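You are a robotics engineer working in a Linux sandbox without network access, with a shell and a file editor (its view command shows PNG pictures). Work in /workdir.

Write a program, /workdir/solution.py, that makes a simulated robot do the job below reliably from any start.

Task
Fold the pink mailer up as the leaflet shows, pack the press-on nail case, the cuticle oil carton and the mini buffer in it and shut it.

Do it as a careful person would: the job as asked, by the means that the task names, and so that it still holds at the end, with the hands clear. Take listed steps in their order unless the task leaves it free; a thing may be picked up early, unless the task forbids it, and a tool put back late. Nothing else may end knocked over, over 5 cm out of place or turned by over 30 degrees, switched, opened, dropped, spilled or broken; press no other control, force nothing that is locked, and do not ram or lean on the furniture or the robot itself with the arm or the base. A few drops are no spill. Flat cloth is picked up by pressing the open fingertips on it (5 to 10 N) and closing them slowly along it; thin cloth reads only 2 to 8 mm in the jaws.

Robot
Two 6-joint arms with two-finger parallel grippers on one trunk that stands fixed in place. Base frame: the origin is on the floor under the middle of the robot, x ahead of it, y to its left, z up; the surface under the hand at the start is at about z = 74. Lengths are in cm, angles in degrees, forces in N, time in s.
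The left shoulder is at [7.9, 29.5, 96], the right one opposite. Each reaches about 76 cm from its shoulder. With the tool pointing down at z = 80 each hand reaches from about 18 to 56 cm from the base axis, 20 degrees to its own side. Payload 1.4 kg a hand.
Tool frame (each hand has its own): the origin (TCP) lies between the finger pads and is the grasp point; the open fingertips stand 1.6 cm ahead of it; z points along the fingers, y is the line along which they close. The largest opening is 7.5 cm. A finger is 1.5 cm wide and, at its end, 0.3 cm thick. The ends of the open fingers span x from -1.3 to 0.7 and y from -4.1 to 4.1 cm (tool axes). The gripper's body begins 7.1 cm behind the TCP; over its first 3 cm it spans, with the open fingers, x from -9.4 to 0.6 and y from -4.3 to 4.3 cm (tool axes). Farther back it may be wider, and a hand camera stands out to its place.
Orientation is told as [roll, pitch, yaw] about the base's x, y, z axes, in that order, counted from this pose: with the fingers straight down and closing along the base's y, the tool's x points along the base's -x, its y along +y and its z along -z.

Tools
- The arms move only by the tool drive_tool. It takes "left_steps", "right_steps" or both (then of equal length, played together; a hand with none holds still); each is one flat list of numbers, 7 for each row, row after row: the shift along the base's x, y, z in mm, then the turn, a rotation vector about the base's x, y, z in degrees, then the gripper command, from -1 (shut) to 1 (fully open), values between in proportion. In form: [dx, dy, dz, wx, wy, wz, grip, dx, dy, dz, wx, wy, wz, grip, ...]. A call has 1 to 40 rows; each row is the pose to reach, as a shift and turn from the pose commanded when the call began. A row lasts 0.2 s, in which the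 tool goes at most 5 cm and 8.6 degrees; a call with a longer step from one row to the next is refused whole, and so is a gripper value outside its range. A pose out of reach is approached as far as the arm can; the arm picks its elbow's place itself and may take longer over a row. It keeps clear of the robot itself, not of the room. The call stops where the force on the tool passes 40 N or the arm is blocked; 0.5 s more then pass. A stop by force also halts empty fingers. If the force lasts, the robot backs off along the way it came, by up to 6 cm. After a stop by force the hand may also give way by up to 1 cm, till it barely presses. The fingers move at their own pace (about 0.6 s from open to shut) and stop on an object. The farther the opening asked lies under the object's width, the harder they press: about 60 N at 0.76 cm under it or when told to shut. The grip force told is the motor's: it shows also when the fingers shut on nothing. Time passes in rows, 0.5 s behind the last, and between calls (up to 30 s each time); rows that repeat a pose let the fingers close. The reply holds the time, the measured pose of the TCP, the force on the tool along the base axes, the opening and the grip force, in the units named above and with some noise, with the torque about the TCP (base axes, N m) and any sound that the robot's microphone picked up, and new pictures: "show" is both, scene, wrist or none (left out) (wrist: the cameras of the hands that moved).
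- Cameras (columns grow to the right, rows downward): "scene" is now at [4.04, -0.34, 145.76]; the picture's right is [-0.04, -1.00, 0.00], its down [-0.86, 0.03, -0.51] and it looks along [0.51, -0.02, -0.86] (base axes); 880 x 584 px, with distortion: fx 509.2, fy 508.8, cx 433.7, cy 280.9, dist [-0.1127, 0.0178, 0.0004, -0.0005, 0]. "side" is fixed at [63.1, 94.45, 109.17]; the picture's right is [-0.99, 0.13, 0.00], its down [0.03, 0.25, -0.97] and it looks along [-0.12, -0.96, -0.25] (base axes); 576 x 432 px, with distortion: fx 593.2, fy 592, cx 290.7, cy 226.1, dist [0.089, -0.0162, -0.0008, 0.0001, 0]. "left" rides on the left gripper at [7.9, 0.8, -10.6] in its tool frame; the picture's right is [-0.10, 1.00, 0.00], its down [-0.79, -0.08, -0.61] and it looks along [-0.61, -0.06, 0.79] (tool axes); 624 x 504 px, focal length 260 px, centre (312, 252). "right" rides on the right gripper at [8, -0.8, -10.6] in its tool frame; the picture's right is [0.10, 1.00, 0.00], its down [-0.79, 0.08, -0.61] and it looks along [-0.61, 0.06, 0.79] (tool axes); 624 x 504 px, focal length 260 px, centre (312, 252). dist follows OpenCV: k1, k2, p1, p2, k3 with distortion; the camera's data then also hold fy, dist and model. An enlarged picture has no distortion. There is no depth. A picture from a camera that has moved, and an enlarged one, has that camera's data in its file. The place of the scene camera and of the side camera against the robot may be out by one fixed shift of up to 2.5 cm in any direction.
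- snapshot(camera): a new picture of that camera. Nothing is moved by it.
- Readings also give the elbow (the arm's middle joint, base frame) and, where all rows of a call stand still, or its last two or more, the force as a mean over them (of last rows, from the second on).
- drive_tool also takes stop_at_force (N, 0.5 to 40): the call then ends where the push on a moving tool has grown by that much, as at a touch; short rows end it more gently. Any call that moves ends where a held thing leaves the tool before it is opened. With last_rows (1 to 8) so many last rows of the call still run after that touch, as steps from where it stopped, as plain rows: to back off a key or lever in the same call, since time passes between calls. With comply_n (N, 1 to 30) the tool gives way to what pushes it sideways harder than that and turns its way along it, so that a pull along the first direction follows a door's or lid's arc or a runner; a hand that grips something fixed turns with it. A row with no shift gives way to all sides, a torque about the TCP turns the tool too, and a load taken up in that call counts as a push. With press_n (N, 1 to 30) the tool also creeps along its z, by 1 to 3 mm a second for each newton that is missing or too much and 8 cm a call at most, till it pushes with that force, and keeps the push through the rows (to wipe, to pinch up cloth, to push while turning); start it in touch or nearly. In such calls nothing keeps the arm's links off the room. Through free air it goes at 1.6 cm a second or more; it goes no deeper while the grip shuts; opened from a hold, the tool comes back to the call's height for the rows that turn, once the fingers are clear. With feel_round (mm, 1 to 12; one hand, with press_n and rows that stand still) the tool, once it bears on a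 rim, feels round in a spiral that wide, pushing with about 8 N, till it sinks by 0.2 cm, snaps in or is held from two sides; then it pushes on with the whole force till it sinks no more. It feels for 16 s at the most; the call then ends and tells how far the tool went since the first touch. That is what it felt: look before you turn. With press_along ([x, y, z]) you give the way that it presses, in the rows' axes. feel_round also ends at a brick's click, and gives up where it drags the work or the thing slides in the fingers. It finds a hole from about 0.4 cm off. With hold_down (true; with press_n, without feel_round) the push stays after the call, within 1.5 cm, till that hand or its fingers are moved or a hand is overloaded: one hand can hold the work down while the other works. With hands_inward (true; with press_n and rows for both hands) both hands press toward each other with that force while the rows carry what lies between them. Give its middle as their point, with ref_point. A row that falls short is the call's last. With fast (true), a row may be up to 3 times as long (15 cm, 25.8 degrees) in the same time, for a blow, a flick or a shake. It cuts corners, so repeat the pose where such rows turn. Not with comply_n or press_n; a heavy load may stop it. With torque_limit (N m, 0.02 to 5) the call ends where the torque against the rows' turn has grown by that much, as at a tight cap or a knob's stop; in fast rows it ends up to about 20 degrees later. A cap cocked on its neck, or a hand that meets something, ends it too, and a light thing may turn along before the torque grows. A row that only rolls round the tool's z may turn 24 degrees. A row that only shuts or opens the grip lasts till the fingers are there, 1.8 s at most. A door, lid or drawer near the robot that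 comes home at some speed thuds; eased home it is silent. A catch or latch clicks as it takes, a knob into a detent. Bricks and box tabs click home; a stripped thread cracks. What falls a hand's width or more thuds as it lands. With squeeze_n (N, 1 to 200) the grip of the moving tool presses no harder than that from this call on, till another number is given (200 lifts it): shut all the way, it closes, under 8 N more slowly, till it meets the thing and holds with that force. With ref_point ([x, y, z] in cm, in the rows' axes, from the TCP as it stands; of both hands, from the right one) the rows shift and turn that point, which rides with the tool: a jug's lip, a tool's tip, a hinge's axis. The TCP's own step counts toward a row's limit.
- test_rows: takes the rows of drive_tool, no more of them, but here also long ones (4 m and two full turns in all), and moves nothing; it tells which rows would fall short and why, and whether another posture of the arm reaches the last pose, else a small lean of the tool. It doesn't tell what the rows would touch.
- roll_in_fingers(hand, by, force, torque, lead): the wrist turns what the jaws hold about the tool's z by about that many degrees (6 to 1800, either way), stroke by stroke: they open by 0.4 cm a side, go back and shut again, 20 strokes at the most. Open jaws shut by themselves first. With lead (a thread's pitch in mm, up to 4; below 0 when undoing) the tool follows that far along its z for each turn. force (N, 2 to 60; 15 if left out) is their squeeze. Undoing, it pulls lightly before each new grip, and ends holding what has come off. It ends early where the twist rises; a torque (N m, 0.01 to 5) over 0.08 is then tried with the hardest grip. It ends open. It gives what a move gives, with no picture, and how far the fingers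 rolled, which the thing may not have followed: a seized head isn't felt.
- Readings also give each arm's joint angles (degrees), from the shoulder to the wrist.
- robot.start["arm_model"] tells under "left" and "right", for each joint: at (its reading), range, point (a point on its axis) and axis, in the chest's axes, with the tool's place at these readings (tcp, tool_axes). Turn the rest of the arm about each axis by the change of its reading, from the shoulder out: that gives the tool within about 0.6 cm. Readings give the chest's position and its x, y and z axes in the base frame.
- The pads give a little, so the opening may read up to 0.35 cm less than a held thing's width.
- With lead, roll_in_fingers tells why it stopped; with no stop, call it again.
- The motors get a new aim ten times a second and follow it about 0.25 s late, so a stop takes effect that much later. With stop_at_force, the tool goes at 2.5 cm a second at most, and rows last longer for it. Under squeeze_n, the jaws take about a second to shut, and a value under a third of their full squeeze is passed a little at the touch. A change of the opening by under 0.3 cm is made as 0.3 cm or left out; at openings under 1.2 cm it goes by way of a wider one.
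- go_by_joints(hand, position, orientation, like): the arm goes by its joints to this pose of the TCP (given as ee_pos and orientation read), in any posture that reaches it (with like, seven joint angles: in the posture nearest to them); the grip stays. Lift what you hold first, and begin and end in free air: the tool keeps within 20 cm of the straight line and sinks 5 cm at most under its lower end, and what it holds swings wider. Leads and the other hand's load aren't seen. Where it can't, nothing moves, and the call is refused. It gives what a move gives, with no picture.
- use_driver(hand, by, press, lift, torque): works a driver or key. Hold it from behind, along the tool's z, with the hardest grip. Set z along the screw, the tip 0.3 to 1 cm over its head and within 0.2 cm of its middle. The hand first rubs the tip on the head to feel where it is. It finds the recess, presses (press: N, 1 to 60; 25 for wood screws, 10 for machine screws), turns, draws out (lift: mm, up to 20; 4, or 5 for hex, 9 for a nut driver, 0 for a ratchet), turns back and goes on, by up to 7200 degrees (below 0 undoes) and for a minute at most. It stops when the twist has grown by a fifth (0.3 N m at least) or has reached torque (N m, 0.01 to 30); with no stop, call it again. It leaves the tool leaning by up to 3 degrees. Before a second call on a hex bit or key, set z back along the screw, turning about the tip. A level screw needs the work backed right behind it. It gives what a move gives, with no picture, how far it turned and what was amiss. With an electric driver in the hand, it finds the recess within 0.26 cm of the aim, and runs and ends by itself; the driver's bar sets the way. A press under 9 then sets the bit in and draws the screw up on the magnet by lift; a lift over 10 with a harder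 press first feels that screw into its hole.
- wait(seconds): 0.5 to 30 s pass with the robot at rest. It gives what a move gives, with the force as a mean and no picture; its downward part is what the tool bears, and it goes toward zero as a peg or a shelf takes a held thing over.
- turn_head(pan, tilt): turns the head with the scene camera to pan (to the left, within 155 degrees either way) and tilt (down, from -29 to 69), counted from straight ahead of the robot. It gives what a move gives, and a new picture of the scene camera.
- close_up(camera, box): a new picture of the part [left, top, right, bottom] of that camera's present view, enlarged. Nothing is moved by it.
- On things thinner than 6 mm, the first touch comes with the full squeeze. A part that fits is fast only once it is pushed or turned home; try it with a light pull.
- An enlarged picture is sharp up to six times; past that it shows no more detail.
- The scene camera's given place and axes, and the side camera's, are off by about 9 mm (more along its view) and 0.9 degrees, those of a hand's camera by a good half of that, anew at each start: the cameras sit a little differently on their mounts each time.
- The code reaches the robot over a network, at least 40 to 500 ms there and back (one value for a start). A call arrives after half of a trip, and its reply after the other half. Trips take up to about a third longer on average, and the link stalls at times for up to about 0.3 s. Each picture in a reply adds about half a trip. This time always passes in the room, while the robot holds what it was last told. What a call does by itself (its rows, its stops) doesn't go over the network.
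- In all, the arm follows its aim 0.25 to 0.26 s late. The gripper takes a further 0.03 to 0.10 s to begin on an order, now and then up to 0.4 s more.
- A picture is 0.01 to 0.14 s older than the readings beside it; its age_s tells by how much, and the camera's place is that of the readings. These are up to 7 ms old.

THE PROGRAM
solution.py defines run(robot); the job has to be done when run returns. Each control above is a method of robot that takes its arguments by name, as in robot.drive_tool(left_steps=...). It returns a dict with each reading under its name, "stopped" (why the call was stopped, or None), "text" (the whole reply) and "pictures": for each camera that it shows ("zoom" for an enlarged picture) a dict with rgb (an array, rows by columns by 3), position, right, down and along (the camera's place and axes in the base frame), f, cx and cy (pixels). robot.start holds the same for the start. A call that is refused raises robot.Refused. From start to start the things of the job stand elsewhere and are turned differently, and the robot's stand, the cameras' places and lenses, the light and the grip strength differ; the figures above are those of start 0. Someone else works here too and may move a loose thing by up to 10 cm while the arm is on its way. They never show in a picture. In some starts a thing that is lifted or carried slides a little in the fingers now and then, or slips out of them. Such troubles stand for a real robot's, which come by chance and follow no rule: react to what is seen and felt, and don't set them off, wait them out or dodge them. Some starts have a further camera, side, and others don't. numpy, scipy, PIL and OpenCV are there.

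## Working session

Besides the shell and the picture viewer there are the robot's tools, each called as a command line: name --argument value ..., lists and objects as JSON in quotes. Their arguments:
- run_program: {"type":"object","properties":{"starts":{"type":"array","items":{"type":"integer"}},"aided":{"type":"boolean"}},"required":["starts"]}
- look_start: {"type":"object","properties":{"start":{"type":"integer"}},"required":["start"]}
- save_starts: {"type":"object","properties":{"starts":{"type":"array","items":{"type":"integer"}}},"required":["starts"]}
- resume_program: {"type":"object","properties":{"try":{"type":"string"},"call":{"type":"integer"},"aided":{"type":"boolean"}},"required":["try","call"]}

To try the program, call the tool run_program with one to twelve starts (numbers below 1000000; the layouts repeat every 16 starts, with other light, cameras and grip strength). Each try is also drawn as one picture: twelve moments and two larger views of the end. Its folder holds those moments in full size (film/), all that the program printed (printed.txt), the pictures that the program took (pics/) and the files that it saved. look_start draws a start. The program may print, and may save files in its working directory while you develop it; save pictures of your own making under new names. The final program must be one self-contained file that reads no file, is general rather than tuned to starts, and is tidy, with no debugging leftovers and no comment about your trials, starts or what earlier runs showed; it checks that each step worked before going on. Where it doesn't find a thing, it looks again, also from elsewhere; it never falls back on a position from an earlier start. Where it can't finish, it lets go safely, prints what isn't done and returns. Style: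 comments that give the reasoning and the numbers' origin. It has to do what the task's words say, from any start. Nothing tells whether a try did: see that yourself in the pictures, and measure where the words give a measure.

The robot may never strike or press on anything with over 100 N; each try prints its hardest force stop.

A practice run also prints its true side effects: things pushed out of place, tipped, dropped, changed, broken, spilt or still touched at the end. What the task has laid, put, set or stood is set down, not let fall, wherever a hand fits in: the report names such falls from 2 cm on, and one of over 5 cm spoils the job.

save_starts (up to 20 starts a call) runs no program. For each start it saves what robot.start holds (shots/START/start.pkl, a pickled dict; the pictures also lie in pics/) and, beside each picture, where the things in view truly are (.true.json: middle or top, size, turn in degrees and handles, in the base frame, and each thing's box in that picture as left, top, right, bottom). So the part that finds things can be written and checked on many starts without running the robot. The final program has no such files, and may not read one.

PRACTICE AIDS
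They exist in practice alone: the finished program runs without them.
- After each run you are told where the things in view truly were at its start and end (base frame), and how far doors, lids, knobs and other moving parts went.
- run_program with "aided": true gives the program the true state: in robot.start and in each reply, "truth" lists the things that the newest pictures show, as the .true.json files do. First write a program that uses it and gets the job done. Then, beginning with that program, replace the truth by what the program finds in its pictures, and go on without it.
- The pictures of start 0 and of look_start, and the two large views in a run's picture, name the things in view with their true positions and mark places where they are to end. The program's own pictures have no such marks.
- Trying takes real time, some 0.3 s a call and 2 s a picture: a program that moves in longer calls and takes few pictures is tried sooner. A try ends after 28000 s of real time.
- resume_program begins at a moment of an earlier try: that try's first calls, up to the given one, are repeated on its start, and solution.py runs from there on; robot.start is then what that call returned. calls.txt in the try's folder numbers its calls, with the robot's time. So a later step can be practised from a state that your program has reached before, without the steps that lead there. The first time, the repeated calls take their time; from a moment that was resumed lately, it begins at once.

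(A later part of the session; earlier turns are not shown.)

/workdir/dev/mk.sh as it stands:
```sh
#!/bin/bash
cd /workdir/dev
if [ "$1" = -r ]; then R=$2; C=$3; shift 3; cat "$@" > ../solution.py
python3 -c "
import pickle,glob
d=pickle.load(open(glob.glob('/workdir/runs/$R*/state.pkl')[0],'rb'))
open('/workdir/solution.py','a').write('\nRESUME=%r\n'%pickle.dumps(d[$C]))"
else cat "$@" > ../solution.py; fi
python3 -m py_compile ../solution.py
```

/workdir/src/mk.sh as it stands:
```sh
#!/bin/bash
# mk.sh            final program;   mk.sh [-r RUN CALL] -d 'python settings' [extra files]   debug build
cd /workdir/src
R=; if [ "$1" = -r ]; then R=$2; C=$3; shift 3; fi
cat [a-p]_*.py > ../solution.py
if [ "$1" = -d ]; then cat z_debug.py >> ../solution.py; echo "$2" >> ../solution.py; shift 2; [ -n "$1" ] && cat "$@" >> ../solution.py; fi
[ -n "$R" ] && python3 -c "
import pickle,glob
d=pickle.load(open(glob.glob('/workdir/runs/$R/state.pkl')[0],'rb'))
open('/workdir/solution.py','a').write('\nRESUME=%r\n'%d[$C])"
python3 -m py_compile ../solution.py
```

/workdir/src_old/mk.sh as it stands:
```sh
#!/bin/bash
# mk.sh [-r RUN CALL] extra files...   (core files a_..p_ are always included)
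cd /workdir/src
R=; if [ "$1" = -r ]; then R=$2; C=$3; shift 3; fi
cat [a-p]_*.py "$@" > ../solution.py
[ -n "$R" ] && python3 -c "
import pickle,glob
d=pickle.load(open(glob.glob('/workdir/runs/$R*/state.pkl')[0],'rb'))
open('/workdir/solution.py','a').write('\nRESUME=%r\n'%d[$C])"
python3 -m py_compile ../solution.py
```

```bash
cd /workdir; ls; wc -l src/*; cat mk.sh
```

```text
__pycache__
dev
pics
runs
shots
solution.py
src
src_old
start0
v
    97 src/a_geo.py
   115 src/b_arm.py
   174 src/c_rig.py
   131 src/d_model.py
    25 src/dry.py
   228 src/e_see.py
    27 src/ev.py
   150 src/f_find.py
    17 src/fmap.py
   201 src/g_plan.py
   370 src/h_ways.py
   255 src/i_bench.py
   195 src/j_fold.py
   130 src/k_pack.py
   158 src/l_job.py
     3 src/lg
    60 src/lib.py
    11 src/mk.sh
     4 src/sub.py
     6 src/sv.py
     2 src/t.py
     6 src/t2.py
    14 src/t3.py
    17 src/x1.py
    13 src/x2.py
   129 src/z_debug.py
  2538 totalcat: mk.sh: No such file or directory
```

```bash
cd /workdir; cat src/a_geo.py src/b_arm.py src/c_rig.py src/d_model.py
```

```text
import re
from collections import namedtuple
from contextlib import suppress
from functools import partial
from itertools import islice, product

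import cv2
import numpy as np
from scipy.optimize import least_squares
from scipy.spatial.transform import Rotation

# ---------------------------------------------------------------- geometry (cm, degrees, N)

TABLE = 74.0
UP, ZERO = np.array([0.0, 0.0, 1.0]), np.zeros(3)
HANDS = ('left', 'right')
OTHER = {'left': 'right', 'right': 'left'}


def vec(*a):
    return np.array(a[0] if len(a) == 1 else a, float)


def norm(v):
    return np.linalg.norm(v, axis=-1)


def unit(v):
    return vec(v) / (norm(v)[..., None] + 1e-12)


def dot(a, b):
    return (a * b).sum(-1)


def cos(deg):
    return np.cos(np.radians(deg))


def sin(deg):
    return np.sin(np.radians(deg))


def atan2(y, x):
    return np.degrees(np.arctan2(y, x))


def wrap(deg, period=360):
    return (deg + period / 2) % period - period / 2


def spin(w):
    """The rotation matrix of a rotation vector."""
    return Rotation.from_rotvec(w, degrees=True).as_matrix()


def rot(axis, deg):
    return spin(unit(axis) * deg)


def rotvec(R):
    return Rotation.from_matrix(R).as_rotvec(degrees=True)


def axes(z, x):
    """Tool axes with the fingers along z and the camera's side as near to x as can be."""
    z = unit(z)
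    x = unit(x - z * dot(x, z)[..., None])
    return np.stack([x, np.cross(z, x), z], -1)


def box_gap(X, low, high):
    """How far points lie outside a box (below 0: inside)."""
    off = np.maximum(low - X, X - high)
    return norm(np.maximum(off, 0)) + np.minimum(off.max(-1), 0)


def project(cam, P):
    P = np.atleast_2d(P) - cam['position']
    depth = P @ cam['along']
    x, y = P @ cam['right'] / depth, P @ cam['down'] / depth
    if 'dist' in cam:
        k1, k2, p1, p2, k3 = cam['dist']
        r = x * x + y * y
        k = 1 + k1 * r + k2 * r * r + k3 * r ** 3
        x, y = x * k + 2 * p1 * x * y + p2 * (r + 2 * x * x), y * k + p1 * (r + 2 * y * y) + 2 * p2 * x * y
    return np.stack([cam['f'] * x + cam['cx'], cam.get('fy', cam['f']) * y + cam['cy']], -1)


class Failed(Exception):
    """A step did not work; the text says which."""


class OutOfReach(Failed):
    """The robot would not take a hand as far as it was asked."""


# ---------------------------------------------------------------- the arms

# Link lengths and joint ranges as robot.start['arm_model'] gives them; the left arm mirrors the right.
MIRROR = {'right': 1, 'left': -1}
FOOT = {'right': vec(6, -30, 96), 'left': vec(6, 30, 96)}
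UPPER_ARM, FOREARM, FOREARM_BEND, WRIST = 26.4, 25.22, 13.76, 7.39
TCP_FROM_WRIST = vec(4.39, 0, 16.63)
RANGES = vec([(-148, 173), (-88, 118), (2, 175), (-88, 88), (2, 178), (-118, 118)])
STIFFNESS = vec(75, 75, 78, 12, 13, 12)  # N m a radian: the joints' torque over their lag while the hand presses
TIP = 1.6
WIDE = 7.5


def arm_plane(azimuth):
    """The way out from the shoulder, and the way across the arm's plane."""
    out = np.stack([cos(azimuth), sin(azimuth), 0 * azimuth], -1)
    return out, np.cross(UP, out)


def dipped(out, deg):
    return out * cos(deg)[..., None] - UP * sin(deg)[..., None]


def ik(hand, P, R):
    """Joint angles for TCP poses, the degrees left to the nearest limit, and shoulder, elbow and wrist joints."""
    wrist = P - R @ TCP_FROM_WRIST
    azimuth = atan2(wrist[..., 1] - FOOT[hand][1], wrist[..., 0] - FOOT[hand][0])
    out, across = arm_plane(azimuth)
    x, z = R[..., 0], R[..., 2]
    pitch = atan2(-z[..., 2], dot(z, out))
    swing = np.degrees(np.arcsin(np.clip(dot(z, across), -1, 1)))
    shoulder, knuckle = FOOT[hand] + 2 * out, wrist - WRIST * dipped(out, pitch)
    span = norm(knuckle - shoulder)

    def angle_between(a, b, opposite):
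        return np.degrees(np.arccos(np.clip((a * a + b * b - opposite ** 2) / (2 * a * b), -1, 1)))
    q2 = 90 - atan2((knuckle - shoulder)[..., 2], dot(knuckle - shoulder, out)) - angle_between(UPPER_ARM, span, FOREARM)
    q3 = 180 - angle_between(UPPER_ARM, FOREARM, span) + FOREARM_BEND
    x0, m = -dipped(out, pitch - 90), MIRROR[hand]
    q = np.stack([m * azimuth, q2, q3, pitch - q2 - q3 + 90, 90 - m * swing, m * atan2(dot(np.cross(x0, x), z), dot(x0, x))], -1)
    # A straight elbow is a limit too: a centimetre of reach left counts as 8 degrees.
    margin = np.minimum(np.minimum(q - RANGES[:, 0], RANGES[:, 1] - q).min(-1), 8 * (UPPER_ARM + FOREARM - span))
    return q, margin, (shoulder, shoulder + UPPER_ARM * dipped(out, q2 - 90), knuckle, wrist)


def fk(hand, q):
    m = MIRROR[hand]
    out, across = arm_plane(m * q[..., 0])
    forearm = q[..., 1] + q[..., 2] - 90
    pitch, swing, roll = forearm + q[..., 3], (m * (90 - q[..., 4]))[..., None], m * q[..., 5:]
    wrist = (FOOT[hand] + 2 * out + UPPER_ARM * dipped(out, q[..., 1] - 90)
             + FOREARM * dipped(out, forearm - FOREARM_BEND) + WRIST * dipped(out, pitch))
    z, x0 = dipped(out, pitch) * cos(swing) + across * sin(swing), -dipped(out, pitch - 90)
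    R = axes(z, x0 * cos(roll) + np.cross(z, x0) * sin(roll))
    return wrist + R @ TCP_FROM_WRIST, R


def levers(hand, q):
    """How far the fingertips move for a turn of each joint, in metres a radian."""
    P, R = fk(hand, q[..., None, :] + 0.1 * np.eye(7, 6))
    tips = P + TIP * R[..., 2]
    return (tips[..., :6, :] - tips[..., 6:, :]) / 100 / np.radians(0.1)


def give(hand, q, push):
    """By how many degrees the joints yield when the fingertips push with a force."""
    return np.degrees(dot(levers(hand, q), push[..., None, :]) / STIFFNESS)


def push_for(hand, q, lag):
    """The force under which the fingertips lag so far behind their aim."""
    L = levers(hand, q)
    return np.linalg.solve(100 * L.T / STIFFNESS @ L + 0.01 * np.eye(3), lag)


def hand_balls():
    """Balls that fill a hand, as the pictures show it: x, y, z, radius, and the side to which each opens."""
    # A finger is a plate that widens at 45 degrees away from the camera, toward its 'heel', and thickens to 2.4 cm.
    # Along its rim the balls lie so close that no card fits between them.
    plate = [(.4, 1.4), (.35, .6), (.25, -.35), (.15, -1.45), (0, -2.9), (-.4, -4.9),
             (-.45, 1.4), (-.95, .85), (-1.5, .2), (-2.15, -.55), (-2.85, -1.35), (-3.55, -2.3), (-4.6, -3.5), (-6.4, -4.7), (-8.6, -5.4),
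             (-1.7, -2.4), (-2.6, -4.4)]
    radii = np.interp([-z for _, z in plate], (-1.6, 1.2, 5.5), (.18, .38, 1.2))
    balls = [(x, s * r, z, r, s) for (x, z), r in zip(plate, radii) for s in (-1, 1)]
    fingers = len(balls)
    balls += [(x, y, -7.5, 1.4, 0) for x in (-.7, -3.3, -5.9, -8.5) for y in (-3, -1, 1, 3)]
    balls += [(-4.4, 0, z, 3, 0) for z in (-10.5, -13, -15.5, -18)]
    balls += [(8.5, 0, -12, 2.3, 0), (5, 0, -12.4, .9, 0), (3, 0, -12.4, .9, 0), (1, 0, -12.4, .9, 0)]
    return vec(balls), fingers


BALLS, FINGER_BALLS = hand_balls()


def body(hand, P, R, opening):
    """Middles and radii of balls that fill hand and arm, and the degrees left to the joints' limits."""
    _, margin, (shoulder, elbow, knuckle, wrist) = ik(hand, P, R)
    local = BALLS[:, :3] + (np.asarray(opening)[..., None] * BALLS[:, 4] / 2)[..., None] * vec(0, 1, 0)
    back = unit(np.cross(wrist - knuckle, np.cross(UP, wrist - FOOT[hand])))
    arm = [wrist + 5.5 * back, knuckle + 4 * back] + [knuckle + (elbow - knuckle) * k for k in np.linspace(0, 1, 6)]
    arm.append((shoulder + elbow) / 2)
    X = np.concatenate([P[..., None, :] + local @ np.swapaxes(R, -1, -2), np.stack(arm, -2)], -2)
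    return X, np.r_[BALLS[:, 3], 3.8, 3.4, 4.2, 4.2, 4.4, 4.6, 5, 5.5, 5.5], margin


def fingertip(R, opening, toward):
    """From the TCP to the end of the gripping face of the finger that is farther toward a direction."""
    return R[..., 2] * TIP + R[..., 1] * (np.sign(dot(R[..., 1], toward)) * opening / 2)[..., None]


def corner_drop(R):
    """How far the lower corner of a leaning finger's 1.2 cm wide end lies under its middle."""
    return 0.6 * np.abs(R[..., 2, 0])[..., None] * UP


# ---------------------------------------------------------------- moving

# Friction stops each joint this far short of its aim (read off aim and arrival in free moves, less a sixth).
SLACK = vec(0.28, 1.15, 0.85, 1.1, 1.0, 0.9)
# A pose to reach (None keeps the last), the force of the fingertips there, and the mailer as it then is.
Step = namedtuple('Step', 'p R jaws push mailer', defaults=(None, None, None, ZERO, None))


def in_small_steps(steps):
    """The same path with a step about every millimetre."""
    path = [steps[0]]
    for a, b in zip(steps, steps[1:]):
        turn, n = rotvec(b.R @ a.R.T), int(10 * norm(b.p - a.p)) + 1
        path += [Step(a.p + k * (b.p - a.p), spin(k * turn) @ a.R, a.jaws + k * (b.jaws - a.jaws), a.push + k * (b.push - a.push), b.mailer)
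                 for k in np.arange(1, n + 1) / n]
    return path


class Hand:
    """What is known of one hand. Poses are true ones: readings put right by what its camera last saw."""

    def __init__(self, name, reading):
        self.name = name
        self.shift, self.turn = np.zeros(3), np.eye(3)
        self.mounts, self.fixes = [], np.zeros((0, 6))
        self.read(reading)
        self.jaws = self.opening
        self.resume()

    def read(self, reading):
        turned = Rotation.from_euler('xyz', reading[self.name + '_orientation'], degrees=True).as_matrix()
        self.raw = vec(reading[self.name + '_ee_pos']), turned @ np.diag([-1.0, 1.0, -1.0])
        self.opening = reading[self.name + '_opening']
        self.force = vec(reading[self.name + '_ft_force'])

    def resume(self):
        """After a stop the robot's aim is where the hand is."""
        self.joints, self.heading, self.push = ik(self.name, *self.raw)[0], np.zeros(6), ZERO

    def check_aim(self):
        """Rows count from the last command, so an error in what that was would last. In free air it shows."""
        if norm(self.pose[0] - self.aim[0]) > 1:
            self.joints = ik(self.name, *self.raw)[0]

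    @property
    def pose(self):
        return self.raw[0] + self.shift, self.turn @ self.raw[1]

    @property
    def aim(self):
        p, R = fk(self.name, self.joints)
        return p + self.shift, self.turn @ R

    def put_right(self, shift, turn):
        self.shift, self.turn = self.shift + shift, turn @ self.turn
        self.fixes = np.vstack([self.fixes, np.r_[self.shift, rotvec(self.turn) @ self.raw[1]]])

    def expect(self, R):
        """In a new posture the best guess is the mean of the errors so far; their turn rides with the tool."""
        mean = self.fixes.sum(0) / (len(self.fixes) + 0.3)
        self.shift, self.turn = mean[:3], spin(R @ mean[3:])

    def command(self, p, R, push):
        q = ik(self.name, p - self.shift, self.turn.T @ R)[0]
        self.heading = np.clip(self.heading + (q - self.joints) / 0.15, -1, 1)
        self.joints, self.push = q, push
        return self.commanded()

    def commanded(self):
        """Each joint is led by its slack and by what it yields to the push, so that the hand keeps its pose."""
        q = self.joints + SLACK * self.heading + give(self.name, self.joints, self.push)
        # Where a wrist joint would pass its limit, the whole hand is shifted instead.
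        (p, R), (_, Q) = fk(self.name, q), fk(self.name, np.r_[q[:3], np.clip(q[3:], RANGES[3:, 0] + 2, RANGES[3:, 1] - 2)])
        return p + TIP * (R - Q)[:, 2], Q


class Rig:
    """The robot's calls, and the newest readings."""

    def __init__(self, robot):
        self.robot = robot
        self.hands = {name: Hand(name, robot.start) for name in HANDS}
        self.clicks = 0

    def call(self, name, **args):
        try:
            reply = getattr(self.robot, name)(**args)
        except self.robot.Refused as refusal:
            for hand in self.hands.values():
                hand.resume()
            raise Failed(f'the robot refused a call: {refusal}') from refusal
        for hand in self.hands.values():
            if hand.name + '_ee_pos' in reply:
                hand.read(reply)
        self.clicks += sum(line.count('click') for line in reply['text'].splitlines() if 'heard' in line)
        return reply

    def picture(self, camera):
        return self.call('snapshot', camera=camera)['pictures'][camera]

    def move(self, name, steps, stride=2.5, rest=0, **options):
        """Drive through steps, by stride cm a row at most; 3.5 N of push count as a centimetre."""
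        hand = self.hands[name]
        rows = [(*hand.commanded(), 0, hand.joints, hand.heading, hand.push)]
        for step in steps:
            (p, R), push = hand.aim, hand.push
            shift, turn = (ZERO if step.p is None else step.p - p), (ZERO if step.R is None else rotvec(step.R @ R.T))
            hand.jaws = hand.jaws if step.jaws is None else step.jaws
            n = int(max(norm(shift + (step.push - push) / 3.5) / stride, norm(turn) / 7) - 1e-3) + 1
            for k in np.arange(1, n + 1) / n:
                (a, Ra), (b, Rb) = rows[-1][:2], hand.command(p + shift * k, spin(turn * k) @ R, push + (step.push - push) * k)
                w = rotvec(Rb @ Ra.T)
                parts = int(max(norm(b - a) / 4.9, norm(w) / 8.5)) + 1
                rows += [(a + (b - a) * j, spin(w * j) @ Ra, hand.jaws, hand.joints, hand.heading, hand.push) for j in np.arange(1, parts + 1) / parts]
        rows += rows[-1:] * rest
        for first in range(0, len(rows) - 1, 40):
            reply = self.drive(name, rows[first:first + 41], **options)
            short = re.search(r'out of reach.*?\(row (\d+): (.*?);', reply['text'])
            if reply['stopped']:
                hand.resume()
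                raise Failed(f"the {name} hand stopped: {reply['stopped']}")
            if short:
                p, R, _, hand.joints, hand.heading, hand.push = rows[first + int(short[1]) - 1]
                if 'meet' in short[2]:
                    # Right at the robot's guard the next move might be refused too.
                    away = vec(2, 0, 0) if 'body' in short[2] else vec(0, -2 * MIRROR[name], 0)
                    self.drive(name, [(p, R), (p + away, R, hand.jaws)])
                    hand.joints = hand.joints + ik(name, p + away, R)[0] - ik(name, p, R)[0]
                raise OutOfReach(f'the {name} hand fell short: {short[2]}')

    def drive(self, name, rows, **options):
        """One call, from the pose in the first row through the poses and openings in the others."""
        p0, R0 = rows[0][:2]
        numbers = [float(v) for p, R, jaws, *_ in rows[1:] for v in (*(10 * (p - p0)), *rotvec(R @ R0.T), np.clip(2 * jaws / WIDE - 1, -1, 1))]
        return self.call('drive_tool', **{name + '_steps': numbers}, **options)

    def go(self, name, p=None, R=None, jaws=None, push=ZERO, **options):
        self.move(name, [Step(p, R, jaws, push)], **options)

    def follow(self, name, steps, pace=1.3, most=4.5):
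        """Work along a path against a load that is only roughly known. Gives the mailer as far as it was bent.

        The aim gains a pace with each call, but in the direction that the path has where the lagging hand truly is.
        """
        hand, path = self.hands[name], in_small_steps(steps)
        P = vec([step.p for step in path])
        along = np.r_[0, np.cumsum(norm(np.diff(P, axis=0)))]
        tangents, i, lag, aside = unit(np.gradient(P, axis=0)), 0, 0.0, np.zeros(3)
        while along[-1] - along[i] > 0.25 and lag < most:
            k = min(np.searchsorted(along, along[i] + pace), len(P) - 1)
            push = path[k].push + push_for(name, hand.joints, lag * tangents[k] + aside)
            step = path[k]._replace(push=push, jaws=max(path[i].jaws, path[k].jaws))
            try:
                self.move(name, [step], stride=0.7)
            except OutOfReach:
                lag = most
            i += np.argmin(norm(P[i:k + 25] - hand.pose[0]))
            lag += max(along[k] - along[i], 0.3) if k == len(P) - 1 else along[k] - along[i]
            aside += 0.6 * (P[i] - hand.pose[0])
            aside -= tangents[i] * (aside @ tangents[i])
            aside *= min(1, 2.5 / (norm(aside) + 1e-9))
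        return path[i].mailer

    def settle(self, name, step, within=0.2, tries=2):
        """Add what the hand still lacks of a pose to its aim. More than friction explains is a touch, and is left."""
        hand = self.hands[name]
        for _ in range(tries):
            p, R = hand.pose
            error = rotvec(step.R @ R.T)
            if norm(step.p - p) > 1.3 or (norm(step.p - p) < within and norm(error) < 2.5):
                break
            self.go(name, hand.aim[0] + 0.9 * (step.p - p), spin(0.7 * error) @ hand.aim[1], push=hand.push)


# ---------------------------------------------------------------- the mailer

CARD = 0.3


def blank():
    """Panel -> (parent, a point of its crease, the way out from it, outline), measured on the flat blank.

    u runs to the right and v to the back, from the middle of the base.
    """
    def box(u0, u1, v0, v1):
        return [(u0, v0), (u1, v0), (u1, v1), (u0, v1)]
    tuck = [(-8.17, 23.6), (8.17, 23.6), (8.17, 27.3), (7.5, 28.65), (6.1, 29.3), (-6.1, 29.3), (-7.5, 28.65), (-8.17, 27.3)]
    ear = [(9.5, 6.1), (14.95, 6.1), (14.95, 10.3), (12.35, 11.75), (9.5, 11.75)]
    wing = [(8.73 + 5.27 * k, 12.4 + 5.0 * k ** 1.8) for k in np.linspace(0, 1, 6)] + [(14, 21.1), (8.73, 23)]
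    inner = [(16.82, -5.6), (22.85, -5.3), (22.85, 5.3), (16.82, 5.6)]
    panels = {'base': (None, (0, 0), (1, 0), box(-9.82, 9.82, -5.9, 5.9)),
              'front': ('base', (0, -5.9), (0, -1), box(-9.48, 9.48, -12.2, -5.9)),
              'back': ('base', (0, 5.9), (0, 1), box(-9.48, 9.48, 5.9, 12.2)),
              'lid': ('back', (0, 12.2), (0, 1), box(-8.73, 8.73, 12.2, 23.6)),
              'tuck': ('lid', (0, 23.6), (0, 1), tuck)}
    for side, s in (('R', 1), ('L', -1)):
        for name, parent, crease, outline in (('fear', 'front', 9.5, [(u, -v) for u, v in ear]), ('bear', 'back', 9.5, ear),
                                              ('wing', 'lid', 8.73, wing), ('outer', 'base', 9.82, box(9.82, 16.12, -5.9, 5.9)),
                                              ('top', 'outer' + side, 16.12, box(16.12, 16.82, -5.6, 5.6)),
                                              ('inner', 'top' + side, 16.82, inner)):
            panels[name + side] = parent, (s * crease, 0), (s, 0), [(s * u, v) for u, v in outline]
    return panels


def half_planes(outline):
    """Inward normals and offsets of a convex outline's sides."""
    P = vec(outline)
    N = unit((np.roll(P, -1, 0) - P)[:, ::-1] * (-1, 1))
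    N *= np.sign(dot(P.mean(0) - P, N))[:, None]
    return N.T, dot(P, N)


PANELS = blank()
SIDES = {name: half_planes(panel[3]) for name, panel in PANELS.items()}
SIGN = {'R': 1, 'L': -1}


def springs_back_to(bend):
    """The angle at which a crease rests after it was bent this far (a line through measured pairs)."""
    return 0.62 * max(bend - 14, 0)


def bend_for(rest):
    return rest / 0.62 + 14


def crease_torque(length, bend, rest=0):
    """N cm that hold a crease of this length at an angle (from the hands' lag): elastic near its rest, then nearly even."""
    return length * (1.1 + 0.006 * bend) * min(1, (bend - rest) / (bend_for(rest) - rest))


class Mailer:
    """The middle and turn of the base, and the angle of every crease; the base's is how far it is rocked back."""

    name = 'pink mailer'

    def __init__(self, centre, yaw, **angles):
        self.centre, self.yaw = vec(centre[0], centre[1], TABLE), yaw
        self.angle = {name: float(angles.get(name, 0)) for name in PANELS}
        self.R = rot(UP, yaw)
        self.u, self.v = self.R[:, 0], self.R[:, 1]
        rocked = self.R @ rot((-1, 0, 0), self.angle['base'])
        self.frames = {'base': (rocked, self.at(0, 5.9, CARD / 2) - 5.9 * rocked[:, 1])}

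    def but(self, **angles):
        return Mailer(self.centre, self.yaw, **{**self.angle, **angles})

    def settled(self):
        """A crease that seems to be open by less than can be measured lies flat."""
        return self.but(**{name: 0.0 for name, angle in self.angle.items() if abs(angle) < 7})

    def moved(self, centre, yaw):
        return Mailer(centre, yaw, **self.angle)

    def at(self, u, v, z=0.0):
        return self.centre + self.R @ vec(u, v, z)

    def local(self, p):
        return (p - self.centre) @ self.R

    def frame(self, name):
        """Turn and shift that take a panel from the flat blank to where it is."""
        if name not in self.frames:
            parent, crease, out, _ = PANELS[name]
            R, t = self.frame(parent)
            Q = R @ rot((out[1], -out[0], 0), self.angle[name])
            self.frames[name] = Q, t + (R - Q) @ vec(*crease, 0)
        return self.frames[name]

    def on(self, name, uv, over=0.0):
        """Where points of the blank are, so far over the middle of the card."""
        R, t = self.frame(name)
        return t + vec(uv) @ R[:, :2].T + over * R[:, 2]

    def across(self, name):
        """The way from a panel's crease to its free edge, and the way that it faces."""
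        R = self.frame(name)[0]
        return R @ vec(*PANELS[name][2], 0), R[:, 2]

    def crease(self, name):
        """A point of a panel's crease, the way out from it on the flat, and the way that the panel first rises."""
        parent, point, out, _ = PANELS[name]
        R = self.frame(parent)[0]
        return self.on(parent, point), R @ vec(*out, 0), R[:, 2]

    def outline(self, name):
        return self.on(name, PANELS[name][3])

    def shapes(self):
        return [self.outline(name) for name in PANELS]

    def rims(self):
        return np.concatenate([P + k * (np.roll(P, 1, 0) - P) for P in self.shapes() for k in (0, .25, .5, .75)])

    def beside(self, name, X):
        """How far points lie outside a panel's outline (below 0: inside), and how far over its middle."""
        R, t = self.frame(name)
        L, (N, offset) = (X - t) @ R, SIDES[name]
        return (offset - L[..., :2] @ N).max(-1), L[..., 2]

    def gap(self, name, X):
        outside, over = self.beside(name, X)
        return np.hypot(np.maximum(outside, 0), over) - CARD / 2
```

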